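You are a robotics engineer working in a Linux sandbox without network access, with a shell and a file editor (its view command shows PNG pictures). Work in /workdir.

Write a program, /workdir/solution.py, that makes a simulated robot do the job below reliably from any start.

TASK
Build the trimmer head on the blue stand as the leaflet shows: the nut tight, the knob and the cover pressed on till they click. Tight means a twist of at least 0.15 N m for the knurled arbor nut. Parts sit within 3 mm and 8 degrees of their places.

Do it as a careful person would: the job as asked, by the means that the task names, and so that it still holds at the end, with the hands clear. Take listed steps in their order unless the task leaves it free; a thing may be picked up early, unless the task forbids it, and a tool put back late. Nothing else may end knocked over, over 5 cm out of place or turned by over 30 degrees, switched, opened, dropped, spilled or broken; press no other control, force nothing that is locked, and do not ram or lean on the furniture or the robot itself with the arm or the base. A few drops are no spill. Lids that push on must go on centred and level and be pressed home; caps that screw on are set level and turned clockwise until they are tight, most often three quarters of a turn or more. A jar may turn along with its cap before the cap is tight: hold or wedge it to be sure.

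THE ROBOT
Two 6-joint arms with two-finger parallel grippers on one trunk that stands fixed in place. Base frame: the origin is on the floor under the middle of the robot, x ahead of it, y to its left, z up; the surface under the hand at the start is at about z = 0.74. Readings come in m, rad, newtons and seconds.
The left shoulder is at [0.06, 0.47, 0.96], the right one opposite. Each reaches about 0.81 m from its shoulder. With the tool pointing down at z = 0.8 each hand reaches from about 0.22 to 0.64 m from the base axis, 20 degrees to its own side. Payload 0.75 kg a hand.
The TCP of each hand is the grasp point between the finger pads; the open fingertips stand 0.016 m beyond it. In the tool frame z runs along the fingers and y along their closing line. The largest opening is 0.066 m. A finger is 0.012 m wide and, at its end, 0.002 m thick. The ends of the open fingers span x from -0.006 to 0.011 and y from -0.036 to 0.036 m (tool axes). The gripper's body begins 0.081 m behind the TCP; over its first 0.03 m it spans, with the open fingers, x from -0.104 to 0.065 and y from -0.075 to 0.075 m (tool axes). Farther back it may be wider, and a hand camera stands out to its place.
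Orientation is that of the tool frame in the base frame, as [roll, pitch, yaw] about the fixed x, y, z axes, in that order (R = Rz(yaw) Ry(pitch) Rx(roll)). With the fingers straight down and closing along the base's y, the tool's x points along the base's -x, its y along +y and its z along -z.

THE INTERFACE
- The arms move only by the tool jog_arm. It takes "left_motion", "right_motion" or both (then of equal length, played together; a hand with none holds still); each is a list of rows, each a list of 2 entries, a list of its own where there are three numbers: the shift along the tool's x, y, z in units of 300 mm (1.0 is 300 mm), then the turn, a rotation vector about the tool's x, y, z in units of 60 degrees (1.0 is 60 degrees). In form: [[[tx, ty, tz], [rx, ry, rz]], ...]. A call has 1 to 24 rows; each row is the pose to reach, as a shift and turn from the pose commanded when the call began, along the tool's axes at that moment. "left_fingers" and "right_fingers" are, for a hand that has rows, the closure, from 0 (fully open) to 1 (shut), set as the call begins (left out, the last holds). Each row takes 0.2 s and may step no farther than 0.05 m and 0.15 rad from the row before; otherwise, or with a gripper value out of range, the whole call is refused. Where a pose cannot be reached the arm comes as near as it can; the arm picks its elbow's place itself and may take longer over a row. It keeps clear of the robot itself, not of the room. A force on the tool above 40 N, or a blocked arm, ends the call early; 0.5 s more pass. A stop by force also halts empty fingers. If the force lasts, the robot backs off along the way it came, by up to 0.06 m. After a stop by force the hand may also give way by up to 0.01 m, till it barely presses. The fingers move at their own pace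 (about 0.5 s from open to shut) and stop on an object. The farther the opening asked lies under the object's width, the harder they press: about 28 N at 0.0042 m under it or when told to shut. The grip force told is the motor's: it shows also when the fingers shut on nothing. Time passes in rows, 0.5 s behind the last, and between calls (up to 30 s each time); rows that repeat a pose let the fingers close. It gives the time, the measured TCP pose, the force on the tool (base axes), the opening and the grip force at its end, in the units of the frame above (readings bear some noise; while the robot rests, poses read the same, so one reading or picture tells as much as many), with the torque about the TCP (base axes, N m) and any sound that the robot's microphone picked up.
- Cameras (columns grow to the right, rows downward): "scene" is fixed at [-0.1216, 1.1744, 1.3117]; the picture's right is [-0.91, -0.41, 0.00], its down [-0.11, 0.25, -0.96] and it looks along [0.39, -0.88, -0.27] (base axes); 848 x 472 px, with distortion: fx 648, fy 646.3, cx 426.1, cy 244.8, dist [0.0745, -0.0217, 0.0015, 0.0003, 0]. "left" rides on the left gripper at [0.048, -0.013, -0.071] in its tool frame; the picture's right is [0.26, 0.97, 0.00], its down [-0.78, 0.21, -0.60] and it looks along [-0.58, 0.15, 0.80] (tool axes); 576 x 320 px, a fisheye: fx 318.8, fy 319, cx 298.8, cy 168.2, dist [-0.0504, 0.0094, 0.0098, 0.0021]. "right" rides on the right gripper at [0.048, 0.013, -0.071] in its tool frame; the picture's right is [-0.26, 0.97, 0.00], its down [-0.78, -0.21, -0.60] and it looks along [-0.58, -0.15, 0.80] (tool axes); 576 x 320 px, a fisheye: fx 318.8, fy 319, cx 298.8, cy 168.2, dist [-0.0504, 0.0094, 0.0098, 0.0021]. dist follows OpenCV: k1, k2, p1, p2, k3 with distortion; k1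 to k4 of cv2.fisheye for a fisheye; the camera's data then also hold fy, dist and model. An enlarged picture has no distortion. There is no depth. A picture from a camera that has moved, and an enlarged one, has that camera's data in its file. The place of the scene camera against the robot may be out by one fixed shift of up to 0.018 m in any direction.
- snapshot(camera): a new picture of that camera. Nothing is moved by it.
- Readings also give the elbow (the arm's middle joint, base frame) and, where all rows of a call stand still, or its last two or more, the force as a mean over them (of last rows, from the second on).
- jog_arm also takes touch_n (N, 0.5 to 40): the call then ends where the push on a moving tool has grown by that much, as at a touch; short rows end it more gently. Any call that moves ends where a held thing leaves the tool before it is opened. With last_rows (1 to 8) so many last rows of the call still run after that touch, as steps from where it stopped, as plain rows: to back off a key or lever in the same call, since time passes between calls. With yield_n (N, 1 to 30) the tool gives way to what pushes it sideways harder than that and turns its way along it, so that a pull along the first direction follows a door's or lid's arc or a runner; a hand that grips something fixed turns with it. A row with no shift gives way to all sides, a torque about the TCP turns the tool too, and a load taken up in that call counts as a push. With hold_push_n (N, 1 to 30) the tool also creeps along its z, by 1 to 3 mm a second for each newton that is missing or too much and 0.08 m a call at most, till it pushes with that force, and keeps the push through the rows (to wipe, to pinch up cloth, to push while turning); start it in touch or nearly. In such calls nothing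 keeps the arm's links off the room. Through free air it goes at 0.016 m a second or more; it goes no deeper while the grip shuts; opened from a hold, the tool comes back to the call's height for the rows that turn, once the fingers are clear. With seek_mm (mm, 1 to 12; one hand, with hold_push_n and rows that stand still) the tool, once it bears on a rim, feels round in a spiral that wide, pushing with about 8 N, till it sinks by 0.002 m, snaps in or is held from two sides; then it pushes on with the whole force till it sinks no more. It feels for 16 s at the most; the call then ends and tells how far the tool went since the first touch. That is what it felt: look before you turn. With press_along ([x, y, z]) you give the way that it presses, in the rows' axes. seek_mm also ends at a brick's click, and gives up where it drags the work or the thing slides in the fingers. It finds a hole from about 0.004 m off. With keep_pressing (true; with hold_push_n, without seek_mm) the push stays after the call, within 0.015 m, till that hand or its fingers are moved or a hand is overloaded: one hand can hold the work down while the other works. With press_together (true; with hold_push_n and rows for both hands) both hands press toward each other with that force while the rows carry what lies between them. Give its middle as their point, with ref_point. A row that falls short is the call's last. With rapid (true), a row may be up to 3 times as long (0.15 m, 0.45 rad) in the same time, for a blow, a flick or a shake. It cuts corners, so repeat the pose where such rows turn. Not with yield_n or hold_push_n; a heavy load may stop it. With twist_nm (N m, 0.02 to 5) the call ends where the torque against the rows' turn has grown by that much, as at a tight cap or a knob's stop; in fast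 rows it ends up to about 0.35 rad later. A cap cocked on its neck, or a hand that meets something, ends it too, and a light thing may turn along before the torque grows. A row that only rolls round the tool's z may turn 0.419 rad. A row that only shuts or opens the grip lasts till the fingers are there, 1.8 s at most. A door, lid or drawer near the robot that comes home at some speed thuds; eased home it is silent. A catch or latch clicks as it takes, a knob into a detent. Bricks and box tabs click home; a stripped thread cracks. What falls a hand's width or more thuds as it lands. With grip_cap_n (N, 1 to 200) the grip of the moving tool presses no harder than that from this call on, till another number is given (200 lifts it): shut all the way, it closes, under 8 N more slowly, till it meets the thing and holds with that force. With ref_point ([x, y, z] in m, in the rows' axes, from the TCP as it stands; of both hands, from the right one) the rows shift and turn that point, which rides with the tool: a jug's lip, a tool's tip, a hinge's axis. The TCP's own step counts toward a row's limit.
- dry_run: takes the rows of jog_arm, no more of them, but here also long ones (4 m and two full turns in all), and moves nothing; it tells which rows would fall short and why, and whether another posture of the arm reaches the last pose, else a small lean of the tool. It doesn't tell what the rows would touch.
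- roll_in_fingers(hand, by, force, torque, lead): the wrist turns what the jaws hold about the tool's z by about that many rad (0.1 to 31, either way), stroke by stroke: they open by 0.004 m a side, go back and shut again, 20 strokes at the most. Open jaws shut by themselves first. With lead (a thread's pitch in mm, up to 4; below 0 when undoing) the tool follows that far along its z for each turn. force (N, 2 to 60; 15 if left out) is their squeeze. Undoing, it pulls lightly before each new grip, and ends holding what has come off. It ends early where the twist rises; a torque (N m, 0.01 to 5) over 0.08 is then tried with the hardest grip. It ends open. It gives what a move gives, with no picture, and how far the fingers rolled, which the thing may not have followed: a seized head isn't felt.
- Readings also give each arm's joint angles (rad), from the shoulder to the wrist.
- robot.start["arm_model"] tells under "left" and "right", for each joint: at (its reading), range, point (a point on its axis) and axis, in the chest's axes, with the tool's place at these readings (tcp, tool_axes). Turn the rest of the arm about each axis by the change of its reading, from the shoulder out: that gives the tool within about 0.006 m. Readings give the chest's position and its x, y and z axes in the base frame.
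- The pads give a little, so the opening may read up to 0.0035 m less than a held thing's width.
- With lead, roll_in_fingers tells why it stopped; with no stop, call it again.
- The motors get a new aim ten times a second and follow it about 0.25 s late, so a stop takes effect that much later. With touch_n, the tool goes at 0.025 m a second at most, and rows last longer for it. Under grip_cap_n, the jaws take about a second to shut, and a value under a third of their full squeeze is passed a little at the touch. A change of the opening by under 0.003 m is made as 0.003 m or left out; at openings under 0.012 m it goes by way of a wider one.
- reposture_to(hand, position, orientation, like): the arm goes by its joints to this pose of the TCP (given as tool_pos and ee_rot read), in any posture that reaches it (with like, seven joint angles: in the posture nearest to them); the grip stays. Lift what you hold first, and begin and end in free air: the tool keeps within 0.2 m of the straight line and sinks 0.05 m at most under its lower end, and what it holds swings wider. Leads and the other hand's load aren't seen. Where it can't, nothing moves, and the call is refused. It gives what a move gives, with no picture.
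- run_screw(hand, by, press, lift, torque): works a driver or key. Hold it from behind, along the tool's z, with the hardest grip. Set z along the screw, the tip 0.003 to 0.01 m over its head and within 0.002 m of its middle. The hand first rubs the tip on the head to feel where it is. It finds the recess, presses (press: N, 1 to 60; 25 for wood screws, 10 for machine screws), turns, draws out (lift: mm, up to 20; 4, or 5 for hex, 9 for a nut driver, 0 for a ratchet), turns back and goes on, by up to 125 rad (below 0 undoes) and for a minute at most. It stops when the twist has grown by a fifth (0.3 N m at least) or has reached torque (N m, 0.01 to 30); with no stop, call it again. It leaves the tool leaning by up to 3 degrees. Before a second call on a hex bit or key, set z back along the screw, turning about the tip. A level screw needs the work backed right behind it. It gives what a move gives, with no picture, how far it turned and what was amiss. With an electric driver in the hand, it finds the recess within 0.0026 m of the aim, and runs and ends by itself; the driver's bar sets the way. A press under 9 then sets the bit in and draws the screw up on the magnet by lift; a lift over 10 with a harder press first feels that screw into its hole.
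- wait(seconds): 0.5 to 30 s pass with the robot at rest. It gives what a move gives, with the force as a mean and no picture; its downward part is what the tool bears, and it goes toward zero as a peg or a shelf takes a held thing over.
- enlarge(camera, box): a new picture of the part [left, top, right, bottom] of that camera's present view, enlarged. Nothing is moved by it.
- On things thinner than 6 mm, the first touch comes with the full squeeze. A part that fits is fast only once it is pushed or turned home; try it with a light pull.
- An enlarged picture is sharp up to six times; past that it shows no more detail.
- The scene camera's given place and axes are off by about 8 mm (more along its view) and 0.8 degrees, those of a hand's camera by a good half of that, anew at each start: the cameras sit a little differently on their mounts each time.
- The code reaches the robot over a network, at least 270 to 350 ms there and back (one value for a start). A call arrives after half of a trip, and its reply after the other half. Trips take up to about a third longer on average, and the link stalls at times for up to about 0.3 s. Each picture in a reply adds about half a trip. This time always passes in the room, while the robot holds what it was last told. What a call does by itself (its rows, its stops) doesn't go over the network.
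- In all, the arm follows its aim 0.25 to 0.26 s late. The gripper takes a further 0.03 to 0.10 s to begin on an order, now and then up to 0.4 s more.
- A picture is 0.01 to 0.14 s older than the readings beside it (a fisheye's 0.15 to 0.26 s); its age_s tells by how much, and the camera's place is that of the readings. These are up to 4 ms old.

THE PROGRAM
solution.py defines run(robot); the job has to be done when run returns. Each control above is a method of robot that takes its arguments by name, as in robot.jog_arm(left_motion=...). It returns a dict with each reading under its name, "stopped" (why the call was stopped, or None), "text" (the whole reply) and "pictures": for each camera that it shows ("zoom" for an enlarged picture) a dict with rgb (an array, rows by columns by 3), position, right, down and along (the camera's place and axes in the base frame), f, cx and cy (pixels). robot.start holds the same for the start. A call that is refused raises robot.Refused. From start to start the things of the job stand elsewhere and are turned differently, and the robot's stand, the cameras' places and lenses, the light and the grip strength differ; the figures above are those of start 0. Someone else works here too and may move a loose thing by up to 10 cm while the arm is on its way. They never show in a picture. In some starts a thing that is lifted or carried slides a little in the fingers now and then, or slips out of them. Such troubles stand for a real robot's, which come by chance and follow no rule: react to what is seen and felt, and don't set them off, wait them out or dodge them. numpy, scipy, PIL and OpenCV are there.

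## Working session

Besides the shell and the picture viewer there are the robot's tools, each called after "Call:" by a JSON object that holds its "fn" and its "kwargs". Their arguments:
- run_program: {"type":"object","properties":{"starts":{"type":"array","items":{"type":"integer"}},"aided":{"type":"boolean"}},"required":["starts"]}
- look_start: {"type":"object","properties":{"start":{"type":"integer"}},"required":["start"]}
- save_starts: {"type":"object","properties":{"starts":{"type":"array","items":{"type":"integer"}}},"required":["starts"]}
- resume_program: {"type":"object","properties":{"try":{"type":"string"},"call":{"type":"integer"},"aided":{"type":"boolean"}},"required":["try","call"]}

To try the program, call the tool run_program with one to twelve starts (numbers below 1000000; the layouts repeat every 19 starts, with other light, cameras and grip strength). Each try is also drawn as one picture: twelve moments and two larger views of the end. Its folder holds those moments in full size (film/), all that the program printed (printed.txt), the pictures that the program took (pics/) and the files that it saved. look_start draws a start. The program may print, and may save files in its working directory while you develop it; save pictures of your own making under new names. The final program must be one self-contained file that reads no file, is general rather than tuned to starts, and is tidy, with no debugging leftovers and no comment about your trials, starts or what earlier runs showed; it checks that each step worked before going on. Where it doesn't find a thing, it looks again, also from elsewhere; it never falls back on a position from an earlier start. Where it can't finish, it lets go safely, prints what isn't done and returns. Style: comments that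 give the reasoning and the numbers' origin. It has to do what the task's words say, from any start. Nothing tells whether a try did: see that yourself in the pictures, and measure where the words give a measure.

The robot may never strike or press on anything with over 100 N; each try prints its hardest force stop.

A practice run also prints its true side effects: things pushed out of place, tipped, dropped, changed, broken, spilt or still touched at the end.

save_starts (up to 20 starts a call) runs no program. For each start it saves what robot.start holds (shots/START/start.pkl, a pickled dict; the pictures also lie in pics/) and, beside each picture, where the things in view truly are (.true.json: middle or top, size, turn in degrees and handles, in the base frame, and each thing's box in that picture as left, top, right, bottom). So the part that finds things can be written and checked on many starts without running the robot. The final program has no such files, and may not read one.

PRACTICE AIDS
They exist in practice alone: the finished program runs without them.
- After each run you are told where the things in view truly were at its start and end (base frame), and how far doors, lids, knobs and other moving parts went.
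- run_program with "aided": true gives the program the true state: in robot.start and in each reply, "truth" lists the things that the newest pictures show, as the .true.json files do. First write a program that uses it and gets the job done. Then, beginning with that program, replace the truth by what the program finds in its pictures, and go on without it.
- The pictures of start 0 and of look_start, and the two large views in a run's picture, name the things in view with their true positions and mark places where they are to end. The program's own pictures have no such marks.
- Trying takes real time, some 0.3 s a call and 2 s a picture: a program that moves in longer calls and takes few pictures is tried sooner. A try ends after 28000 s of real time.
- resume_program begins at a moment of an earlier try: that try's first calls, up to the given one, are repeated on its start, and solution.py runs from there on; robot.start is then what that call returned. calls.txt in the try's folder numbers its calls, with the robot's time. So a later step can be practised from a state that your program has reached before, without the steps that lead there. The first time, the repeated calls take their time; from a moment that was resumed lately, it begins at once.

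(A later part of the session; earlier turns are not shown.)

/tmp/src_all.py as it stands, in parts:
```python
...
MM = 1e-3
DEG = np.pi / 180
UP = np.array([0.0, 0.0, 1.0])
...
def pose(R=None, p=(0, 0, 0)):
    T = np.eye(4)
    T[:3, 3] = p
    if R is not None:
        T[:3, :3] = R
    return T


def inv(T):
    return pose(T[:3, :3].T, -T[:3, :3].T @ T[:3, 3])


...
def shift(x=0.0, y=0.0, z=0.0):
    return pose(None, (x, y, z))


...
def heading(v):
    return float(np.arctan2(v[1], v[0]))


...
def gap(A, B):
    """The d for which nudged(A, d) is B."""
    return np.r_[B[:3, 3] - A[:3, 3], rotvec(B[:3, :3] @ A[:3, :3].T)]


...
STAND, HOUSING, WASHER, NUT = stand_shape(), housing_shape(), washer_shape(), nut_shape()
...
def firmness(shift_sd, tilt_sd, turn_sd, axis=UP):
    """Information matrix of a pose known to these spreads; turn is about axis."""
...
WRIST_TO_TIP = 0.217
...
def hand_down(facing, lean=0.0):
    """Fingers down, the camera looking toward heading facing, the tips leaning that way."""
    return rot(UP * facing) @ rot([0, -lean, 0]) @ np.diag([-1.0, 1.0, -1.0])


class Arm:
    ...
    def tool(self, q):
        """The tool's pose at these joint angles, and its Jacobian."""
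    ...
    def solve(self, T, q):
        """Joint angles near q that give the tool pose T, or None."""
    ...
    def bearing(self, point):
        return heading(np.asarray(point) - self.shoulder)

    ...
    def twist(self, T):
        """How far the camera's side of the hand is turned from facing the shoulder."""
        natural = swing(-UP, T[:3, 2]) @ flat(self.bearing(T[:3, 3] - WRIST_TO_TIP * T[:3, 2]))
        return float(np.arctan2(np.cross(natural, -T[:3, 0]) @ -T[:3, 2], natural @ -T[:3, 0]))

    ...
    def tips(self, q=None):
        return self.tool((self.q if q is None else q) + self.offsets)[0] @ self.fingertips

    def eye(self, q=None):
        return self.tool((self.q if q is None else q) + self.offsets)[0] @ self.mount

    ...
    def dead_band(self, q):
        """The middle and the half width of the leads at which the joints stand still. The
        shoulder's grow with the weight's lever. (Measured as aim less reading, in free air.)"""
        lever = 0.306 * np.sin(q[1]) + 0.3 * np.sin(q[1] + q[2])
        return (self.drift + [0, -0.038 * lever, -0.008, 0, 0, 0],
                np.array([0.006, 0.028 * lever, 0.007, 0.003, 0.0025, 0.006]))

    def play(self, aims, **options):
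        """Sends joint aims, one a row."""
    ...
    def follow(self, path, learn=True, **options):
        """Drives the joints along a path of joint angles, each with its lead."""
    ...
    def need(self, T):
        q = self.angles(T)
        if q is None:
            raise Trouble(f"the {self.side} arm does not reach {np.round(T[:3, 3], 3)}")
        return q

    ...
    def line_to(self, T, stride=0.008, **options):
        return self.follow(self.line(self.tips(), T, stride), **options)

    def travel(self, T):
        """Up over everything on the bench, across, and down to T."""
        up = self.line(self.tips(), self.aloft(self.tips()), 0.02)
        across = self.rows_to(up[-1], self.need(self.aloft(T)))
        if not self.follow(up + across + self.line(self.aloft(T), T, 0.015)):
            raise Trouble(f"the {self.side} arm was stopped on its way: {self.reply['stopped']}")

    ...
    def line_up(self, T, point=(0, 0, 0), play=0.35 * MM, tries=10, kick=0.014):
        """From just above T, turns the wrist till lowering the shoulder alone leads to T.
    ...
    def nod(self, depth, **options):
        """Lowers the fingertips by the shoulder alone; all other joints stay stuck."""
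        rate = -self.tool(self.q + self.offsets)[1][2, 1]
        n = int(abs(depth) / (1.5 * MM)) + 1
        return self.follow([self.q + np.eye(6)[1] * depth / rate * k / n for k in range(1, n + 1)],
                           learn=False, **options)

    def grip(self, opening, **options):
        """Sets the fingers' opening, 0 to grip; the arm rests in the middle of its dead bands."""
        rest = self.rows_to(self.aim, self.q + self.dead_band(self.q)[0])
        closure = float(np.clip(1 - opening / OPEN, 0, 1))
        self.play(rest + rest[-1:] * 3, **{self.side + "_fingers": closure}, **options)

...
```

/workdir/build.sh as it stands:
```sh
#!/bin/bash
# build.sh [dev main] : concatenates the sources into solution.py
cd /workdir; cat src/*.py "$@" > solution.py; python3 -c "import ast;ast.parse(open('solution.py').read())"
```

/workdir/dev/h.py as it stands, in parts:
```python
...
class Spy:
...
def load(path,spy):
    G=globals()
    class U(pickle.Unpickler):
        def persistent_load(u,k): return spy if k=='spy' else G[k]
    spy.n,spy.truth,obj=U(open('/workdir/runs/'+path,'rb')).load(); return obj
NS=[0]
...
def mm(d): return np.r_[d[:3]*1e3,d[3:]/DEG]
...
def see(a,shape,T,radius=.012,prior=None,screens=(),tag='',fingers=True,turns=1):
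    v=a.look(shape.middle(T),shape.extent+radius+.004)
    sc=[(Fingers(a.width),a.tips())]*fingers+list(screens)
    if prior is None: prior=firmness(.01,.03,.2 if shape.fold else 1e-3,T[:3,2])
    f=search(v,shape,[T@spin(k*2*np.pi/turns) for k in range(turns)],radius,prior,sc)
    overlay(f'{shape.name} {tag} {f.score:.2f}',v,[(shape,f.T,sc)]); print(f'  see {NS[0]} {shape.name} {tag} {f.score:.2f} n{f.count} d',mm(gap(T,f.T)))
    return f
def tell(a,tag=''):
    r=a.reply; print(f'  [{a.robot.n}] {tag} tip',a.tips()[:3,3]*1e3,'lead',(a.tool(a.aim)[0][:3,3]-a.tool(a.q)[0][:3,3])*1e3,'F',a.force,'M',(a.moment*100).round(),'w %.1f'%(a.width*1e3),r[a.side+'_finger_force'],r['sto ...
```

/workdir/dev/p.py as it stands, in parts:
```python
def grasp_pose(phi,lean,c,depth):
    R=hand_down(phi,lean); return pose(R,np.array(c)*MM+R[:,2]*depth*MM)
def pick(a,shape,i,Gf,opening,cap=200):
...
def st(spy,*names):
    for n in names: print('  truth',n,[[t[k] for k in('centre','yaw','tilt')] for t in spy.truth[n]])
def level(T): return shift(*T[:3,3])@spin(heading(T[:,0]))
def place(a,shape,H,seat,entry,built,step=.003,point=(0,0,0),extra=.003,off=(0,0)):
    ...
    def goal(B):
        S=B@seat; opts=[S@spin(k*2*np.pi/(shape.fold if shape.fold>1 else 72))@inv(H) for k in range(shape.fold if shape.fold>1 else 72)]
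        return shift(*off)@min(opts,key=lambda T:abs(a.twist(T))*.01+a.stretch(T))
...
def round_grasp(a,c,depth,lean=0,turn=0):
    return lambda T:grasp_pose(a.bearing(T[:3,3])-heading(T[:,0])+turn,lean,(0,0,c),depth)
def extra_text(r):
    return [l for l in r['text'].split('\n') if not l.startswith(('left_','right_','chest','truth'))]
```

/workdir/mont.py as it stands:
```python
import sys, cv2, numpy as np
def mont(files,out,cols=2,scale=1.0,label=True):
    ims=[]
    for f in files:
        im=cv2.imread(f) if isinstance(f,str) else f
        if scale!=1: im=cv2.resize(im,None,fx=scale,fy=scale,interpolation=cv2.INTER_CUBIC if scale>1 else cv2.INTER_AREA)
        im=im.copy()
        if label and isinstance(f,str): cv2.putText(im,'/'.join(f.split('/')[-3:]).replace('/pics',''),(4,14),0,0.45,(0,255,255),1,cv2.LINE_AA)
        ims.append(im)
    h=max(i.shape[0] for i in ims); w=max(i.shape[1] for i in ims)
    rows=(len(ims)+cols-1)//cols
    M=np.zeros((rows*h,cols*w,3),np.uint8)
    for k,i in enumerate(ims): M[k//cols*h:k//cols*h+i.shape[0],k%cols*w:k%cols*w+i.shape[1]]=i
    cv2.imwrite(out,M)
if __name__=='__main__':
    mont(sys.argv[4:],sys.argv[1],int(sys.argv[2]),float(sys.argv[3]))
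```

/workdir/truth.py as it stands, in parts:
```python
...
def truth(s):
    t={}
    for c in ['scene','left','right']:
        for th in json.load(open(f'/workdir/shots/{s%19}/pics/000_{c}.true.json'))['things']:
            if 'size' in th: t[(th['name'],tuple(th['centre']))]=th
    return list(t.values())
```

Call:
{"fn": "resume_program", "kwargs": {"try": "016_start10", "call": 133, "aided": true}}

```text
start 10: the program ran to its end; ended at 377 s after 75 calls; force stops 0; side effects: none; picture: runs/017_start10/film.png
truly, at the start (base frame, m): arbor stand middle [0.382, 0.063, 0.766], turned 121.0 degrees; head housing middle [0.538, 0.391, 0.769], turned -120.0 degrees; line eyelet middle [0.553, 0.274, 0.759], turned -177.0 degrees; line eyelet middle [0.442, 0.269, 0.759], turned 147.0 degrees; clamp washer middle [0.414, 0.35, 0.758], turned -97.0 degrees; bump spring middle [0.352, -0.171, 0.763], turned 107.0 degrees; wound line spool middle [0.452, -0.118, 0.774], turned -97.0 degrees; knurled arbor nut middle [0.39, 0.239, 0.757], turned -138.0 degrees; bump knob middle [0.303, -0.246, 0.758], turned -172.0 degrees; head cover middle [0.439, -0.229, 0.761], turned -97.0 degrees; housing board middle [0.465, 0.283, 0.748], turned -97.0 degrees; spool board middle [0.41, -0.174, 0.744], turned -97.0 degrees
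truly, at the end (base frame, m): arbor stand middle [0.382, 0.063, 0.766], turned 121.0 degrees; head housing middle [0.383, 0.063, 0.791], turned 120.0 degrees; line eyelet middle [0.553, 0.274, 0.759], turned -177.0 degrees; line eyelet middle [0.442, 0.269, 0.759], turned 147.0 degrees; clamp washer middle [0.383, 0.063, 0.776], turned -142.0 degrees; bump spring middle [0.352, -0.171, 0.763], turned 107.0 degrees; wound line spool middle [0.452, -0.118, 0.774], turned -97.0 degrees; knurled arbor nut middle [0.419, 0.199, 0.759], turned -140.0 degrees; bump knob middle [0.303, -0.246, 0.758], turned -172.0 degrees; head cover middle [0.439, -0.229, 0.761], turned -97.0 degrees; spool board middle [0.41, -0.174, 0.744], turned -97.0 degrees; green work t-shirt middle [0.659, -0.488, 0.8], its own corners (two of the hem, then the upper outer ends) [[0.703, -0.409, 0.747], [0.681, -0.447, 0.746], [0.624, -0.409, 0.763], [0.641, -0.405, 0.746]], the middle of its top edge [0.649, -0.506, 0.841], 10% lying open
5 -1.2 -0.  -0.1]
  truth nut [[[0.419, 0.199, 0.759], -140.0, 90]]
427.5397785396217
  [176] grip tip [-159.3  837.4 1175.1] lead [ 5.9 -1.   8.6] F [-0.1  2.1  1.4] M [-7.  0. 10.] w 0.0 25.9  
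   q5 -1.74 lead 0.014 [-160.3  834.3 1175.9] [-1.2  3.5  3.5] [-8. -1. -9.] None
   q5 -0.49 lead 0.013 [-159.1  834.3 1170.7] [-4.5  6.6  5.1] [-10.   2.  -6.] None
   q5 0.75 lead 0.016 [-156.4  835.4 1174.9] [-2.5  3.8  4. ] [-2. -5. -9.] None
   q5 2.01 lead 0.012 [-156.4  837.  1175.3] [ 4.2 -5.4 -5.4] [ 6.  4. -3.] None
  see 6 nut  0.12 n170 d [-2.9 -2.2 -0.6 -0.5  0.7  0. ]
  truth nut [[[0.419, 0.199, 0.759], -140.0, 90]]
430.1101768413421
  [184] grip tip [-168.8  835.3 1171.2] lead [ 6.6 -3.4 13.1] F [-4.   7.3  5.7] M [ -2.  -3. -10.] w 0.0 26.0  
   q5 -1.75 lead 0.015 [-170.3  832.1 1171.3] [-4.2  6.   6. ] [-3. -4. -6.] None
   q5 -0.49 lead 0.013 [-166.6  828.7 1173.7] [ 2.3 -3.  -3.7] [ 5.  1. -6.] None
   q5 0.76 lead 0.011 [-165.3  831.6 1172. ] [-3.8  6.1  4.2] [-5. -1. -5.] None
   q5 2.01 lead 0.015 [-165.1  832.6 1176.6] [-2.1  3.9  2.6] [ -1.  -3. -11.] None
  see 7 nut  0.11 n177 d [ 1.7  0.2 -1.  -1.2 -0.2 -0.1]
  truth nut [[[0.419, 0.199, 0.759], -140.0, 90]]
431.00814101467813
  [192] grip tip [-174.9  828.9 1176.3] lead [ 5.1 -1.2  9.3] F [ 1.7 -2.7 -2.6] M [ 3. -2. -6.] w 0.0 25.2  
   q5 -1.75 lead 0.016 [-176.3  825.4 1175.4] [ 1.6 -2.1 -2.9] [-6. -3. -7.] None
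   q5 -0.49 lead 0.013 [-174.1  824.3 1176.3] [-1.9  3.4  3.2] [-3. -6. -7.] None
   q5 0.76 lead 0.007 [-171.2  825.  1178. ] [ 4.2 -5.8 -5.9] [ 5. -1. -7.] None
   q5 2.01 lead 0.013 [-173.7  830.  1172.4] [ 1.7 -0.4 -2.4] [7. 5. 0.] None
  see 8 nut  0.11 n177 d [ 3.1 -0.5  0.2 -1.  -1.  -0.1]
  truth nut [[[0.419, 0.199, 0.759], -140.0, 90]]
426.48216626845783
  [200] grip tip [-184.4  827.6 1173.5] lead [ 4.9 -1.2  6.7] F [-0.6  1.   1.6] M [ 0. -5. -7.] w 0.0 26.1  
   q5 -1.74 lead 0.012 [-187.3  826.2 1167.6] [-3.2  4.7  3.6] [-1. -1. -5.] None
   q5 -0.49 lead 0.013 [-183.4  823.2 1168.2] [ 2.5 -3.2 -4. ] [ 1.  6. -5.] None
   q5 0.76 lead 0.011 [-180.9  823.7 1173.3] [ 3.6 -4.5 -3.9] [  0.  -5. -12.] None
   q5 2.01 lead 0.008 [-182.1  827.8 1170.4] [ 4.  -4.  -4.8] [ 0.  5. -2.] None
  see 9 nut  0.11 n173 d [ 2.2 -0.7  2.4 -0.6  0.7  0. ]
  truth nut [[[0.419, 0.199, 0.759], -140.0, 90]]
423.96076132246185
  see 10 nut  0.10 n174 d [ 1.5 -0.3  2.7  0.1  0.4  0. ]
  truth nut [[[0.419, 0.199, 0.759], -140.0, 90]]
  truth stand [[[0.382, 0.063, 0.766], 121.0, 0]]
```

```bash
cd /workdir && head -24 runs/017_start10/printed.txt | cut -c1-200
```

```text
  [134]  tip [436.6 212.7 846.3] lead [ -51.7 -156.4  -41.2] F [-1.6  1.4 -1.6] M [ 4. -6.  4.] w 28.1 0.0  
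-2.553631200356053
  [136] grip tip [421.3 520.7 954.9] lead [  35.5 -156.9  -44.3] F [5.6 0.  0.1] M [ 4. -8.  4.] w 0.0 25.7  
   q5 -1.44 lead 0.136 [416.4 521.8 954.7] [ 0.9  0.1 -1.5] [ 1. -9. -6.] None
   q5 -0.19 lead 0.138 [414.1 519.7 954.6] [ 0.5  0.6 -1.5] [ 0. -8. -4.] None
   q5 1.06 lead 0.137 [416.2 516.8 954.7] [ 1.7 -0.2 -1.4] [-3. -3. -7.] None
   q5 2.31 lead 0.136 [419.4 517.7 954.9] [ 2.8  0.3 -0.2] [-4. -1. -6.] None
  see 1 nut  0.11 n171 d [-2.1  3.1 -0.9  0.2  0.5  0. ]
  truth nut [[[0.419, 0.199, 0.759], -140.0, 90]]
261.41001414832203
  [144] grip tip [ 228.5  773.3 1059.5] lead [ 117.9 -110.7  -45.3] F [-0.9 -3.9 -1.9] M [9. 4. 4.] w 0.0 25.2  
   q5 -1.82 lead 0.215 [ 226.6  773.7 1059.5] [-1.1 -3.9 -1.8] [ 6.  2. -9.] None
   q5 -0.57 lead 0.216 [ 225.8  771.1 1059. ] [-1.6 -2.3 -1.4] [-3.  4. -5.] None
   q5 0.68 lead 0.212 [ 229.4  770.  1059.4] [ 0.1 -0.9  0. ] [-3.  4. -5.] None
   q5 1.93 lead 0.211 [ 230.9  771.9 1059.5] [-1.5 -2.8 -2.3] [ 1. -1. -6.] None
  see 2 nut  0.10 n170 d [-3.5  0.8 -2.  -0.4  0.1 -0. ]
  truth nut [[[0.419, 0.199, 0.759], -140.0, 90]]
366.4632387996851
  [152] grip tip [ -80.1  857.9 1161.8] lead [162.6  -6.8 -40.3] F [ 2.2 -6.2 -5.3] M [ 4.  5. -7.] w 0.0 26.4  
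   q5 -1.76 lead -0.039 [ -81.5  855.9 1162. ] [ 1.1 -1.4 -2. ] [  3.  -3. -13.] None
   q5 -0.51 lead -0.037 [ -78.7  853.4 1162.3] [ 3.3 -6.4 -5.8] [ 6. -1. -9.] None
   q5 0.74 lead -0.038 [ -76.2  854.6 1162.5] [ 2.6 -6.5 -5.9] [ 2.  3. -5.] None
   q5 1.98 lead -0.035 [ -77.2  858.9 1162.6] [-0.6  2.2  2.4] [-5. -6. -7.] None
  see 3 nut  0.11 n174 d [ 2.1 -0.3  2.   0.2  0.3  0. ]
```

```bash
cd /workdir && for r in 015 016; do wc -l runs/${r}_start10/calls.txt; sed -n '36,40p;73,78p' runs/${r}_start10/calls.txt | tr '\n' ';'; tail -8 runs/${r}_start10/calls.txt | tr '\n' ';'; echo; done; sed -n '128,140p' runs/017_start10/calls.txt | tr '\n' ';'
```

```text
74 runs/015_start10/calls.txt
36 80.4 s jog_arm;37 80.7 s enlarge;38 84.5 s jog_arm;39 84.8 s enlarge;40 86.7 s jog_arm;73 143.5 s jog_arm;74 143.8 s enlarge;67 135.5 s jog_arm;68 136.5 s jog_arm;69 137.5 s jog_arm;70 138.6 s jog_arm;71 139.5 s jog_arm;72 141.1 s jog_arm;73 143.5 s jog_arm;74 143.8 s enlarge;
137 runs/016_start10/calls.txt
36 80.4 s jog_arm;37 80.7 s enlarge;38 84.5 s jog_arm;39 84.8 s enlarge;40 86.7 s jog_arm;73 143.5 s jog_arm;74 143.8 s enlarge;75 148.0 s jog_arm;76 148.3 s enlarge;77 150.2 s jog_arm;78 153.2 s jog_arm;130 233.5 s jog_arm;131 234.5 s jog_arm;132 235.5 s jog_arm;133 235.8 s enlarge;134 237.7 s jog_arm;135 237.9 s enlarge;136 240.5 s jog_arm;137 240.8 s enlarge;
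128 228.2 s jog_arm;129 229.9 s jog_arm;130 231.6 s jog_arm;131 232.6 s jog_arm;132 233.6 s jog_arm;133 233.9 s enlarge;134 235.6 s jog_arm;135 240.6 s jog_arm;136 243.2 s jog_arm;137 245.0 s jog_arm;138 246.9 s jog_arm;139 248.7 s jog_arm;140 250.6 s jog_arm;
```

```bash
cd /workdir
cat > dev/m2.py <<'EOF'

def run(robot):
    spy=Spy(robot); arms=load('015_start10/ck_h2.pkl',spy)
    a=arms[0]; built=[(HOUSING,shift(z=.03))]
    import contextlib
    with contextlib.redirect_stdout(io.StringIO()):
        H=pick(a,WASHER,0,lambda T:grasp_pose(-7*DEG-heading(T[:,0]),0,(0,0,1.5),4.5),.046); st(spy,'washer')
        T,H,err=place(a,WASHER,H,shift(z=.035),.0165,built)
        a.grip(.038); tell(a); a.line_to(shift(z=.06)@a.tips()); see(a,WASHER,T@H,.003); st(spy,'washer','stand')
        H=pick(a,NUT,0,round_grasp(a,9,5),.036); st(spy,'nut')
        T,H,err=place(a,NUT,H,shift(z=.047),.0045,built,extra=0)
    see(a,NUT,a.tips()@H,.003); st(spy,'nut')
    a.grip(.028); tell(a)
    a.follow([a.q+np.eye(6)[5]*(-2.5-a.q[5])],learn=False); print(a.twist(a.tips()))
    for s in range(9):
        a.grip(0,grip_cap_n=200); tell(a,'grip')
        if a.width<.01: break
        for k in range(4):
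            aim=a.aim.copy(); a.play([aim+np.eye(6)[5]*.25*j for j in range(1,6)],twist_nm=.3); print('   q5 %.2f lead %.3f'%(a.q[5],a.aim[5]-a.q[5]),a.tips()[:3,3]*1e3,a.force,a.moment*100,a.reply['stopped'])
            if a.reply['stopped']: break
        if a.reply['stopped']: print(extra_text(a.reply)); break
        a.grip(.028)
        aim=a.aim.copy(); a.play([aim-np.eye(6)[5]*5/13*j for j in range(1,14)])
        f=see(a,NUT,a.tips()@H,.006); st(spy,'nut'); print(f.T[2,3]*1e3-740)
    see(a,NUT,a.tips()@H,.003); st(spy,'nut','stand')
EOF
./build.sh dev/h.py dev/p.py dev/m2.py
```

```text
(no output)
```

Call:
{"fn": "resume_program", "kwargs": {"try": "015_start10", "call": 74, "aided": true}}

```text
start 10: the program ran to its end; ended at 234 s after 53 calls; force stops 0; side effects: none; picture: runs/018_start10/film.png
truly, at the start (base frame, m): arbor stand middle [0.382, 0.063, 0.766], turned 121.0 degrees; head housing middle [0.538, 0.391, 0.769], turned -120.0 degrees; line eyelet middle [0.553, 0.274, 0.759], turned -177.0 degrees; line eyelet middle [0.442, 0.269, 0.759], turned 147.0 degrees; clamp washer middle [0.414, 0.35, 0.758], turned -97.0 degrees; bump spring middle [0.352, -0.171, 0.763], turned 107.0 degrees; wound line spool middle [0.452, -0.118, 0.774], turned -97.0 degrees; knurled arbor nut middle [0.39, 0.239, 0.757], turned -138.0 degrees; bump knob middle [0.303, -0.246, 0.758], turned -172.0 degrees; head cover middle [0.439, -0.229, 0.761], turned -97.0 degrees; housing board middle [0.465, 0.283, 0.748], turned -97.0 degrees; spool board middle [0.41, -0.174, 0.744], turned -97.0 degrees
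truly, at the end (base frame, m): arbor stand middle [0.383, 0.06, 0.766], turned 121.0 degrees; head housing middle [0.383, 0.061, 0.791], turned 120.0 degrees; line eyelet middle [0.553, 0.274, 0.759], turned -177.0 degrees; line eyelet middle [0.442, 0.269, 0.759], turned 147.0 degrees; clamp washer middle [0.399, 0.048, 0.776], turned -144.0 degrees; bump spring middle [0.352, -0.171, 0.763], turned 107.0 degrees; wound line spool middle [0.452, -0.118, 0.774], turned -97.0 degrees; knurled arbor nut middle [0.383, 0.06, 0.795], turned 160.0 degrees; bump knob middle [0.303, -0.246, 0.758], turned -172.0 degrees; head cover middle [0.439, -0.229, 0.761], turned -97.0 degrees; housing board middle [0.465, 0.283, 0.748], turned -97.0 degrees; spool board middle [0.41, -0.174, 0.744], turned -97.0 degrees; trimmer head leaflet middle [0.699, -0.054, 0.873], turned -87.0 degrees; green work t-shirt middle [0.659, -0.488, 0.8], its own corners (two of the hem, then the upper outer ends) [[0.703, -0.409, 0.747], [0.681, -0.447, 0.746], [0.624, -0.409, 0.763], [0.641, -0.405, 0.746]], the middle of its top edge [0.649, -0.506, 0.841], 10% lying open
  see 14 nut  0.79 n154 d [-0.   0.1 -0.   0.2  0.2  0. ]
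  truth nut [[[0.382, 0.063, 0.795], -154.0, 0]]
  [122]  tip [383.5  64.  789.1] lead [ 5.2 -5.5 16.2] F [-0.3  0.5 -1.6] M [-7.  3.  1.] w 28.6 0.1  
-2.493369426871543
  [124] grip tip [387.5  61.8 788.2] lead [ 3.7 -3.  14.2] F [ 1.1 -3.4  0. ] M [-7.  2. -2.] w 18.5 32.7  
   q5 -1.25 lead 0.005 [389.9  70.7 788. ] [2.3 0.1 4.4] [-14.   0. -10.] None
   q5 -0.53 lead -0.002 [389.6  80.7 787.2] [-0.4  0.   0.6] [3. 3. 5.] stopped in row 4 (left hand): the held thing left the tool; the commanded pose is now the measured one
['time_s: 233.8', "left joints allow a turn about the tool's z of: [2.443, -3.491]", 'stopped in row 4 (left hand): the held thing left the tool; the commanded pose is now the measured one']
  see 15 nut  0.09 n47 d [-1.3  0.3  1.7  0.1  0.  -0. ]
  truth nut [[[0.383, 0.06, 0.795], 160.0, 0]]
  truth stand [[[0.383, 0.06, 0.766], 121.0, 0]]
```

```bash
cd /workdir && python3 mont.py v/a.png 4 0.5 runs/018_start10/o_00[3567].jpg runs/018_start10/o_01[2345].jpg
```

```text
(no output)
```

View /workdir/v/a.png

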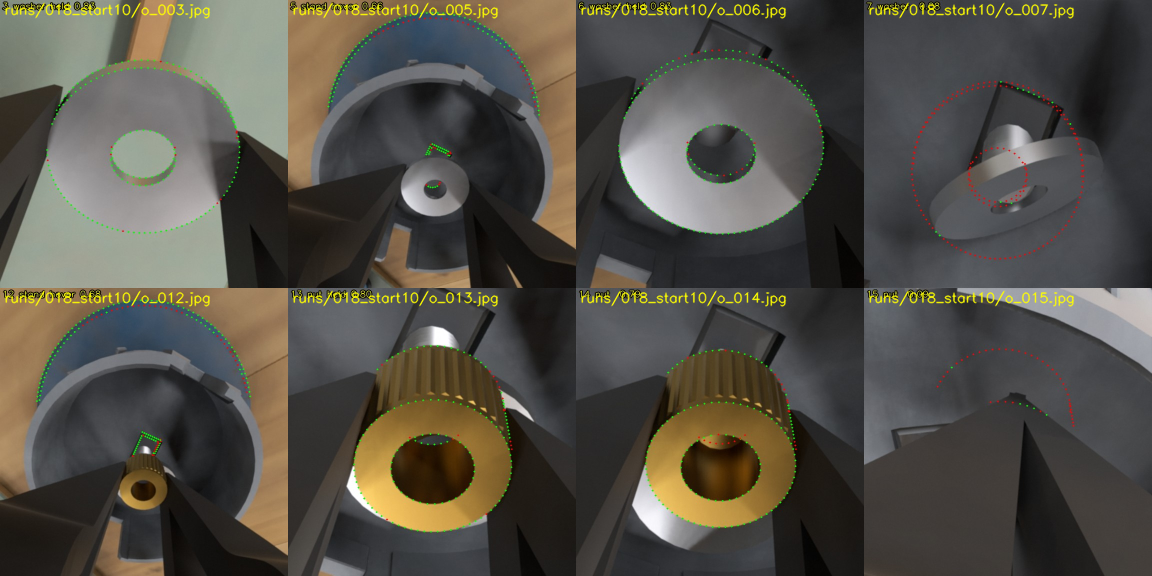

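```bash
cd /workdir && cat > dev/m2.py <<'EOF'

def run(robot):
    spy=Spy(robot); arms=load('015_start10/ck_h2.pkl',spy)
    a=arms[0]; built=[(HOUSING,shift(z=.03))]
    import contextlib
    with contextlib.redirect_stdout(io.StringIO()):
        H=pick(a,WASHER,0,lambda T:grasp_pose(-7*DEG-heading(T[:,0]),0,(0,0,1.5),7),.046)
    print(mm(gap(np.diag([1,-1,-1,1.]),H)))
    B=spy.T(STAND); T=pose(hand_down(a.bearing(B[:3,3])),B[:3,3]+UP*.07); a.travel(T)
    sc=lambda B:[(WASHER,a.tips()@H)]+[(s,B@t) for s,t in built]
    B=level(see(a,STAND,B,.01,firmness(.005,.003,.1),sc(B),'seat').T)
    for off in (0,0),(0,1.5),(1.5,0),(-1.5,0),(0,3),(3,0):
        T[:3,3]=B[:3,3]+.035*UP-T[:3,:3]@H[:3,3]; p=H[:3,3]; T0=T.copy(); T=T@shift(off[0]*MM,off[1]*MM)
        err=lambda:T0[:3,:3].T@gap(T0@shift(*p),a.tips()@shift(*p))[:3]*[1e3,1e3,-1e3]
        a.line_to(shift(z=.04)@T); a.line_to(shift(z=.021)@T); a.line_up(shift(z=.0165)@T,p,tries=6); print('off',off,err())
        for k in range(5):
            a.nod(.002); e=err()
            with contextlib.redirect_stdout(io.StringIO()): f=see(a,WASHER,a.tips()@H,.002,firmness(.001,.3,1e-3),tag='held')
            H=inv(a.tips())@f.T; print('  ',NS[0],e,a.force,'lead %.1f'%((a.tool(a.aim)[0][2,3]-a.tool(a.q)[0][2,3])*1e3),'tilt',H[:2,2]/DEG,'%.2f'%f.score,spy.truth['washer'][0]['tilt'])
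            if a.force[2]>9: break
EOF
./build.sh dev/h.py dev/p.py dev/m2.py
```

```text
(no output)
```

Call:
{"fn": "resume_program", "kwargs": {"try": "015_start10", "call": 74, "aided": true}}

```text
start 10: the program ran to its end; ended at 299 s after 120 calls; force stops 0; side effects: head washer is still touched; picture: runs/019_start10/film.png
truly, at the start (base frame, m): arbor stand middle [0.382, 0.063, 0.766], turned 121.0 degrees; head housing middle [0.538, 0.391, 0.769], turned -120.0 degrees; line eyelet middle [0.553, 0.274, 0.759], turned -177.0 degrees; line eyelet middle [0.442, 0.269, 0.759], turned 147.0 degrees; clamp washer middle [0.414, 0.35, 0.758], turned -97.0 degrees; bump spring middle [0.352, -0.171, 0.763], turned 107.0 degrees; wound line spool middle [0.452, -0.118, 0.774], turned -97.0 degrees; knurled arbor nut middle [0.39, 0.239, 0.757], turned -138.0 degrees; bump knob middle [0.303, -0.246, 0.758], turned -172.0 degrees; head cover middle [0.439, -0.229, 0.761], turned -97.0 degrees; housing board middle [0.465, 0.283, 0.748], turned -97.0 degrees; spool board middle [0.41, -0.174, 0.744], turned -97.0 degrees
truly, at the end (base frame, m): arbor stand middle [0.382, 0.063, 0.766], turned 121.0 degrees; head housing middle [0.383, 0.063, 0.791], turned 119.0 degrees; line eyelet middle [0.553, 0.274, 0.759], turned -177.0 degrees; line eyelet middle [0.442, 0.269, 0.759], turned 147.0 degrees; clamp washer middle [0.383, 0.064, 0.796], turned -141.0 degrees; bump spring middle [0.352, -0.171, 0.763], turned 107.0 degrees; wound line spool middle [0.452, -0.118, 0.774], turned -97.0 degrees; knurled arbor nut middle [0.39, 0.239, 0.757], turned -138.0 degrees; bump knob middle [0.303, -0.246, 0.758], turned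 -172.0 degrees; head cover middle [0.439, -0.229, 0.761], turned -97.0 degrees; spool board middle [0.41, -0.174, 0.744], turned -97.0 degrees; housing board middle [0.465, 0.283, 0.748], turned -97.0 degrees; trimmer head leaflet middle [0.699, -0.054, 0.873], turned -87.0 degrees; green work t-shirt middle [0.659, -0.488, 0.8], its own corners (two of the hem, then the upper outer ends) [[0.703, -0.409, 0.747], [0.681, -0.447, 0.746], [0.624, -0.409, 0.763], [0.641, -0.405, 0.746]], the middle of its top edge [0.649, -0.506, 0.841], 10% lying open
[  1.   -0.   -3.9  -0.1   0.4 -90.2]
  see 4 stand seat 0.66 n172 d [ 2.6 -1.2 -0.1  0.  -0.   0.5]
off (0, 0) [-1.  -0.3 20.5]
   5 [-0.7 -0.1 19.6] [-1.5  2.4  1.4] lead 6.3 tilt [-0.3  0.3] 0.81 1
   6 [-1.2 -0.1 19.5] [-0.7 -0.2  1.3] lead 5.4 tilt [-0.3  0.3] 0.81 1
   7 [-1.   0.1 18.5] [-1.9  2.4  1.3] lead 6.4 tilt [-0.3  0.3] 0.78 1
   8 [-1.3  0.1 18.1] [-0.8  0.5  2. ] lead 5.8 tilt [-0.2  0.3] 0.79 1
   9 [-1.4 -0.1 17.2] [-0.5  1.2  1.8] lead 6.3 tilt [-0.2  0.3] 0.80 1
off (0, 1.5) [-2.1  1.7 23.2]
   10 [-1.9  2.2 21.1] [-3.6  3.8  2.3] lead 8.1 tilt [-0.2  0.3] 0.83 0
   11 [-2.4  2.  20.1] [-0.8  1.   1.3] lead 6.9 tilt [-0.2  0.3] 0.83 0
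   12 [-2.2  2.  18.3] [-1.9  2.4  0.5] lead 7.8 tilt [-0.2  0.3] 0.81 0
   13 [-2.4  2.1 17.2] [-1.8  2.4  1.8] lead 7.0 tilt [-0.2  0.3] 0.82 0
   14 [-2.3  2.  16.1] [-1.   2.7  2.1] lead 7.0 tilt [-0.3  0.3] 0.82 0
off (1.5, 0) [-0.2 -0.2 21.4]
   15 [ 1.6  0.  19.4] [-2.9  4.9  1.2] lead 7.6 tilt [-0.3  0.3] 0.79 0
   16 [ 1.5  0.3 18.9] [0.5 0.5 2.3] lead 6.1 tilt [-0.3  0.3] 0.80 0
   17 [ 1.3  0.2 18.9] [ 1.1 -0.3  1.3] lead 5.6 tilt [-0.3  0.3] 0.79 0
   18 [ 1.3  0.2 18.9] [ 1.2 -0.1  1.3] lead 5.6 tilt [-0.3  0.3] 0.79 0
   19 [ 1.1  0.2 18. ] [-0.5 -0.1  1.9] lead 6.5 tilt [-0.3  0.3] 0.79 0
off (-1.5, 0) [-3.2 -0.3 21.6]
   20 [-3.8 -0.2 20.9] [ 0.7 -0.8  1.7] lead 6.1 tilt [-0.2  0.3] 0.82 1
   21 [-2.9 -0.2 19.3] [-1.5  0.8  1.8] lead 7.0 tilt [-0.3  0.3] 0.82 0
   22 [-1.7 -0.1 16.6] [-2.6  4.   0.7] lead 8.1 tilt [-0.3  0.3] 0.79 0
   23 [-1.8 -0.1 15.7] [ 1.2 -1.6  4.7] lead 6.3 tilt [-0.3  0.3] 0.80 0
   24 [-1.7 -0.  15.6] [-0.8  0.9  2.2] lead 5.5 tilt [-0.4  0.3] 0.80 0
off (0, 3) [-2.4  2.8 20.7]
   25 [-1.8  2.9 18.6] [-2.5  3.8  2.3] lead 8.2 tilt [-0.4  0.3] 0.81 0
   26 [-1.1  3.  16.3] [-2.7  4.2  0.9] lead 8.5 tilt [-0.4  0.3] 0.82 0
   27 [-1.5  3.1 16.1] [-3.4  4.9  2.4] lead 6.1 tilt [-0.4  0.3] 0.81 0
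   28 [-1.4  3.1 16.2] [-4.2  4.1  2.7] lead 6.1 tilt [-0.4  0.3] 0.81 0
   29 [-1.4  3.1 16.2] [-3.4  5.   2.9] lead 6.1 tilt [-0.4  0.3] 0.81 0
off (3, 0) [ 0.6  0.8 21.4]
   30 [ 0.2  0.9 21.1] [-1.3  1.1  2.8] lead 6.4 tilt [-0.4  0.3] 0.82 1
   31 [ 0.5  1.  20.3] [-0.8  2.9  1.2] lead 6.9 tilt [-0.4  0.3] 0.82 1
   32 [ 0.1  1.  20. ] [-0.2  0.9  2.4] lead 6.4 tilt [-0.4  0.3] 0.82 1
   33 [ 0.3  1.3 18.8] [-1.9  2.4  1.4] lead 7.3 tilt [-0.4  0.3] 0.79 1
   34 [-0.3  1.2 18.7] [-0.3 -0.2  2.1] lead 6.2 tilt [-0.4  0.3] 0.81 1
```

```bash
cd /workdir && cat > dev/m2.py <<'EOF'

def run(robot):
    spy=Spy(robot); arms=load('015_start10/ck_h2.pkl',spy)
    a=arms[0]; built=[(HOUSING,shift(z=.03))]
    import contextlib
    with contextlib.redirect_stdout(io.StringIO()):
        H=pick(a,WASHER,0,lambda T:grasp_pose(-7*DEG-heading(T[:,0]),0,(0,0,1.5),7),.046)
    print(mm(gap(np.diag([1,-1,-1,1.]),H)))
    B=spy.T(STAND); T=pose(hand_down(a.bearing(B[:3,3])),B[:3,3]+UP*.07); a.travel(T)
    sc=lambda B:[(WASHER,a.tips()@H)]+[(s,B@t) for s,t in built]
    B=level(see(a,STAND,B,.01,firmness(.005,.003,.1),sc(B),'seat').T)
    for off in (0,1.5),(1.5,0),(-1.5,0),(0,3.5),(3.5,0):
        T[:3,3]=B[:3,3]+.035*UP-T[:3,:3]@H[:3,3]; p=H[:3,3]; T0=T.copy(); T=T@shift(off[0]*MM,off[1]*MM)
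        err=lambda:T0[:3,:3].T@gap(T0@shift(*p),a.tips()@shift(*p))[:3]*[1e3,1e3,-1e3]
        a.line_to(shift(z=.04)@T); a.line_to(shift(z=.021)@T); print('off',off,err())
        for k in range(7):
            a.line_to(shift(z=.016-.002*k)@T,learn=False); e=err()
            with contextlib.redirect_stdout(io.StringIO()): f=see(a,WASHER,a.tips()@H,.002,firmness(.001,.3,1e-3),tag='held')
            H=inv(a.tips())@f.T; print('  ',NS[0],e,a.force,'lead %.1f'%((a.tool(a.aim)[0][2,3]-a.tool(a.q)[0][2,3])*1e3),'tilt',H[:2,2]/DEG,'%.2f'%f.score,spy.truth['washer'][0]['tilt'])
            if a.force[2]>12 or e[2]<12 or spy.truth['washer'][0]['tilt']>15: break
EOF
./build.sh dev/h.py dev/p.py dev/m2.py
```

```text
(no output)
```

Call:
{"fn": "resume_program", "kwargs": {"try": "015_start10", "call": 74, "aided": true}}

```text
start 10: the program ran to its end; ended at 206 s after 51 calls; force stops 0; side effects: head washer is still touched; picture: runs/020_start10/film.png
truly, at the start (base frame, m): arbor stand middle [0.382, 0.063, 0.766], turned 121.0 degrees; head housing middle [0.538, 0.391, 0.769], turned -120.0 degrees; line eyelet middle [0.553, 0.274, 0.759], turned -177.0 degrees; line eyelet middle [0.442, 0.269, 0.759], turned 147.0 degrees; clamp washer middle [0.414, 0.35, 0.758], turned -97.0 degrees; bump spring middle [0.352, -0.171, 0.763], turned 107.0 degrees; wound line spool middle [0.452, -0.118, 0.774], turned -97.0 degrees; knurled arbor nut middle [0.39, 0.239, 0.757], turned -138.0 degrees; bump knob middle [0.303, -0.246, 0.758], turned -172.0 degrees; head cover middle [0.439, -0.229, 0.761], turned -97.0 degrees; housing board middle [0.465, 0.283, 0.748], turned -97.0 degrees; spool board middle [0.41, -0.174, 0.744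], turned -97.0 degrees
truly, at the end (base frame, m): arbor stand middle [0.382, 0.063, 0.766], turned 121.0 degrees; head housing middle [0.383, 0.063, 0.791], turned 119.0 degrees; line eyelet middle [0.553, 0.274, 0.759], turned -177.0 degrees; line eyelet middle [0.442, 0.269, 0.759], turned 147.0 degrees; clamp washer middle [0.382, 0.064, 0.794], turned -141.0 degrees; bump spring middle [0.352, -0.171, 0.763], turned 107.0 degrees; wound line spool middle [0.452, -0.118, 0.774], turned -97.0 degrees; knurled arbor nut middle [0.39, 0.239, 0.757], turned -138.0 degrees; bump knob middle [0.303, -0.246, 0.758], turned -172.0 degrees; head cover middle [0.439, -0.229, 0.761], turned -97.0 degrees; spool board middle [0.41, -0.174, 0.744], turned -97.0 degrees; housing board middle [0.465, 0.283, 0.748], turned -97.0 degrees; trimmer head leaflet middle [0.699, -0.054, 0.873], turned -87.0 degrees; green work t-shirt middle [0.659, -0.488, 0.8], its own corners (two of the hem, then the upper outer ends) [[0.703, -0.409, 0.747], [0.681, -0.447, 0.746], [0.624, -0.409, 0.763], [0.641, -0.405, 0.746]], the middle of its top edge [0.649, -0.506, 0.841], 10% lying open
[  1.7   0.   -4.9  -0.2  -0.1 -90.1]
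  see 4 stand seat 0.68 n170 d [ 2.6 -1.1 -0.1  0.   0.  -0.1]
off (0, 1.5) [-0.1  2.2 20.5]
   5 [-0.2  1.2 16.8] [ 0.6 -0.3  2.4] lead 4.3 tilt [-0.   0.1] 0.81 0
   6 [ 0.5  0.9 14.9] [-0.1 -0.1  2.6] lead 4.3 tilt [0.  0.1] 0.85 0
   7 [-0.2  1.1 12.3] [ 0.  -1.6  1.9] lead 4.9 tilt [0.  0.1] 0.81 0
   8 [0.5 0.5 9.8] [-1.7  2.2  2.7] lead 5.4 tilt [-0.   0.1] 0.79 0
off (1.5, 0) [ 3.4 -0.2 21. ]
   9 [ 0.7  0.6 16.5] [-3.2  5.7  1.5] lead 8.9 tilt [-0.1  0.1] 0.81 0
   10 [ 0.3 -0.6 14.8] [0.1 0.4 2.2] lead 4.6 tilt [-0.1  0.1] 0.80 0
   11 [ 0.5  0.3 11.8] [ 0.5 -1.2  1.5] lead 5.7 tilt [-0.1  0.1] 0.80 1
off (-1.5, 0) [-2.5 -0.7 21.5]
   12 [-1.5 -0.1 16. ] [-0.1  0.7  1. ] lead 5.3 tilt [-0.1  0.1] 0.77 0
   13 [-0.9  0.4 15. ] [-1.2  2.3  3.8] lead 4.3 tilt [-0.1  0.1] 0.78 0
   14 [-1.   0.4 14.9] [-0.6  0.6  8.9] lead 2.4 tilt [-2.9  0.1] 0.81 4
   15 [-1.2  0.2 14.3] [-1.5  2.2  8.4] lead 1.0 tilt [-5.7  0.2] 0.84 5
   16 [-0.9  0.3 12.1] [-3.8  5.1  6.1] lead 1.2 tilt [-7.3  3. ] 0.28 20
off (0, 3.5) [-0.2  3.2 21.5]
   17 [-0.4  2.8 17.7] [ 0.9 -0.6  2.4] lead 3.9 tilt [-5.   3.8] 0.26 19
off (3.5, 0) [ 3.9 -0.5 21.2]
   18 [ 0.9 -0.1 18.9] [-3.4  3.7  3.2] lead 6.6 tilt [-4.4  3.2] 0.26 18
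```

```bash
cd /workdir
cat >> dev/p.py <<'EOF'
def feed(a,T,p,depth,sway,turns=1):
    """lower by depth with circling wrist"""
    now=a.tips()@shift(*p); goal=T@shift(*p)
    z=now[2,3]-goal[2,3]
    # big joints: pure vertical step from where they are
    q=a.need(shift(z=-depth)@a.tips()); q[0]=a.q[0]
    J=a.tool(q+a.offsets); tip=a.tips(q)@shift(*p); Jp=J[1][:3]+np.cross(J[1][3:].T,tip[:3,3]-J[0][:3,3]).T
    q[[3,4]]+=np.linalg.solve(Jp[:2,[3,4]],goal[:2,3]-tip[:2,3])
    q[5]+=gap(a.tips(q),T)[3:]@J[1][3:,5]
    mid,half=a.dead_band(q); way=np.clip((q-a.q)/.002,-1,1)*[0,1,1,0,0,1]
    end=q+mid+way*half; n=6*turns+2; rows=[]
    for k in range(1,n+1):
        r=sway/WRIST_TO_TIP*min(1,np.sin(np.pi*k/n)*1.3); an=k*np.pi/3
        rows.append(a.aim+(end-a.aim)*min(1,k/4)+np.array([0,0,0,r*np.cos(an),r*np.sin(an),0]))
    a.play(rows)
EOF
cat > dev/m2.py <<'EOF'

def run(robot):
    spy=Spy(robot); arms=load('015_start10/ck_h2.pkl',spy)
    a=arms[0]; built=[(HOUSING,shift(z=.03))]
    import contextlib
    with contextlib.redirect_stdout(io.StringIO()):
        H=pick(a,WASHER,0,lambda T:grasp_pose(-7*DEG-heading(T[:,0]),0,(0,0,1.5),7),.046)
    print(mm(gap(np.diag([1,-1,-1,1.]),H)))
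    B=spy.T(STAND); T=pose(hand_down(a.bearing(B[:3,3])),B[:3,3]+UP*.07); a.travel(T)
    sc=lambda B:[(WASHER,a.tips()@H)]+[(s,B@t) for s,t in built]
    B=level(see(a,STAND,B,.01,firmness(.005,.003,.1),sc(B),'seat').T)
    for off in (0,0),(0,1.5),(1.5,0),(-1.5,0),(0,-1.5),(-1,1),(0,3),(3,0),(-2,-2):
        T[:3,3]=B[:3,3]+.035*UP-T[:3,:3]@H[:3,3]; p=H[:3,3]; T0=T.copy(); T=T@shift(off[0]*MM,off[1]*MM)
        err=lambda:T0[:3,:3].T@gap(T0@shift(*p),a.tips()@shift(*p))[:3]*[1e3,1e3,-1e3]
        a.line_to(shift(z=.04)@T); a.line_to(shift(z=.021)@T); s='off %s %s'%(off,err()); sway=.0012; turns=1
        for k in range(9):
            z=err()[2]; feed(a,T,p,.0028,sway,turns); e=err()
            if z-e[2]<1: sway=min(sway+.001,.004); turns=3
            else: turns=1
            s+=' | %s %.1f %d'%(e,a.force[2],spy.truth['washer'][0]['tilt'])
            if e[2]<12 or spy.truth['washer'][0]['tilt']>15: break
        print(s)
        see(a,WASHER,a.tips()@H,.002,firmness(.001,.3,1e-3),tag='held')
EOF
./build.sh dev/h.py dev/p.py dev/m2.py
```

```text
(no output)
```

Call:
{"fn": "resume_program", "kwargs": {"try": "015_start10", "call": 74, "aided": true}}

```text
start 10: the program ran to its end; ended at 282 s after 71 calls; force stops 0; side effects: head washer is still touched; picture: runs/021_start10/film.png
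truly, at the start (base frame, m): arbor stand middle [0.382, 0.063, 0.766], turned 121.0 degrees; head housing middle [0.538, 0.391, 0.769], turned -120.0 degrees; line eyelet middle [0.553, 0.274, 0.759], turned -177.0 degrees; line eyelet middle [0.442, 0.269, 0.759], turned 147.0 degrees; clamp washer middle [0.414, 0.35, 0.758], turned -97.0 degrees; bump spring middle [0.352, -0.171, 0.763], turned 107.0 degrees; wound line spool middle [0.452, -0.118, 0.774], turned -97.0 degrees; knurled arbor nut middle [0.39, 0.239, 0.757], turned -138.0 degrees; bump knob middle [0.303, -0.246, 0.758], turned -172.0 degrees; head cover middle [0.439, -0.229, 0.761], turned -97.0 degrees; housing board middle [0.465, 0.283, 0.748], turned -97.0 degrees; spool board middle [0.41, -0.174, 0.744], turned -97.0 degrees
truly, at the end (base frame, m): arbor stand middle [0.382, 0.063, 0.766], turned 121.0 degrees; head housing middle [0.383, 0.063, 0.791], turned 119.0 degrees; line eyelet middle [0.553, 0.274, 0.759], turned -177.0 degrees; line eyelet middle [0.442, 0.269, 0.759], turned 147.0 degrees; clamp washer middle [0.382, 0.063, 0.788], turned -141.0 degrees; bump spring middle [0.352, -0.171, 0.763], turned 107.0 degrees; wound line spool middle [0.452, -0.118, 0.774], turned -97.0 degrees; knurled arbor nut middle [0.39, 0.239, 0.757], turned -138.0 degrees; bump knob middle [0.303, -0.246, 0.758], turned -172.0 degrees; head cover middle [0.439, -0.229, 0.761], turned -97.0 degrees; spool board middle [0.41, -0.174, 0.744], turned -97.0 degrees; housing board middle [0.465, 0.283, 0.748], turned -97.0 degrees; trimmer head leaflet middle [0.699, -0.054, 0.873], turned -87.0 degrees; green work t-shirt middle [0.659, -0.488, 0.8], its own corners (two of the hem, then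 the upper outer ends) [[0.703, -0.409, 0.747], [0.681, -0.447, 0.746], [0.624, -0.409, 0.763], [0.641, -0.405, 0.746]], the middle of its top edge [0.649, -0.506, 0.841], 10% lying open
[  0.3   0.   -5.   -0.5   0.1 -90.4]
  see 4 stand seat 0.69 n174 d [ 2.6 -1.1 -0.1  0.  -0.   0.3]
off (0, 0) [-0.6  1.3 21.5] | [ 0.9 -0.4 16.7] 0.6 0 | [ 0.3 -0.2 13.3] 1.0 0 | [ 0.2 -0.   9. ] 1.5 0
  see 5 washer held 0.79 n190 d [-0.1  0.   0.2 -0.1  0.1 -0. ]
off (0, 1.5) [-0.2  0.8 22. ] | [-0.6  1.4 18.3] 1.6 0 | [ 0.6  1.5 15.3] 1.8 0 | [-0.3  0.8 11.1] 1.2 0
  see 6 washer held 0.82 n190 d [-0.1  0.   0.1 -0.2 -0.  -0. ]
off (1.5, 0) [ 0.7 -0.  22.2] | [ 3.  -0.  16.1] 2.2 0 | [ 0.5  0.1 12.3] 0.9 0 | [ 0.5 -0.1  8.4] 0.4 0
  see 7 washer held 0.79 n190 d [-0.1  0.   0.2 -0.2 -0.  -0. ]
off (-1.5, 0) [-2.2 -0.6 21.7] | [-0.6 -0.4 18.1] 1.0 0 | [-0.3  0.1 13.4] 2.4 0 | [-0.8 -0.3  8.7] 1.3 0
  see 8 washer held 0.75 n190 d [-0.1  0.   0.2 -0.2  0.  -0. ]
off (0, -1.5) [ 0.6 -1.9 21.8] | [ 1.6 -1.6 16.7] 0.3 0 | [-0.4 -0.7 14.3] 2.6 1 | [-0.2 -0.7 10.6] 0.9 1
  see 9 washer held 0.77 n190 d [-0.1  0.   0.1 -0.2 -0.   0. ]
off (-1, 1) [-1.5  1.3 21.2] | [-0.1  0.8 16.4] 0.7 0 | [-0.8  0.4 12.7] 0.9 0 | [-0.9  0.1  9.7] 1.5 0
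  see 10 washer held 0.78 n190 d [-0.1  0.   0.2 -0.4 -0.1  0. ]
off (0, 3) [-1.   2.7 21.6] | [ 1.   2.8 17.9] 1.0 0 | [-0.1  3.  15.8] 6.3 0 | [-0.6  2.7 15.8] 7.1 0 | [ 0.3  0.3 12.1] 1.1 0 | [0.6 0.4 8.3] 0.9 1
  see 11 washer held 0.79 n190 d [-0.1  0.   0.2 -0.3  0.1 -0. ]
off (3, 0) [ 3.   0.5 22.1] | [ 5.7 -0.3 16.8] 1.4 0 | [ 1.5 -0.3 15.5] 2.7 1 | [ 1.5 -0.2 15.5] 3.2 1 | [ 0.6 -0.2 13.3] 0.3 1 | [ 0.7  0.3 11.4] 0.8 1
  see 12 washer held 0.80 n190 d [-0.   0.   0.2 -0.5 -0.1 -0. ]
off (-2, -2) [-1.5 -1.8 19.5] | [-0.8 -1.8 15.9] 1.6 0 | [-0.9 -0.7 14.6] 6.6 2 | [ 0.1 -0.7 10.7] 0.2 2
  see 13 washer held 0.80 n190 d [-0.1  0.1  0.2  0.8  0.8 -0. ]
```

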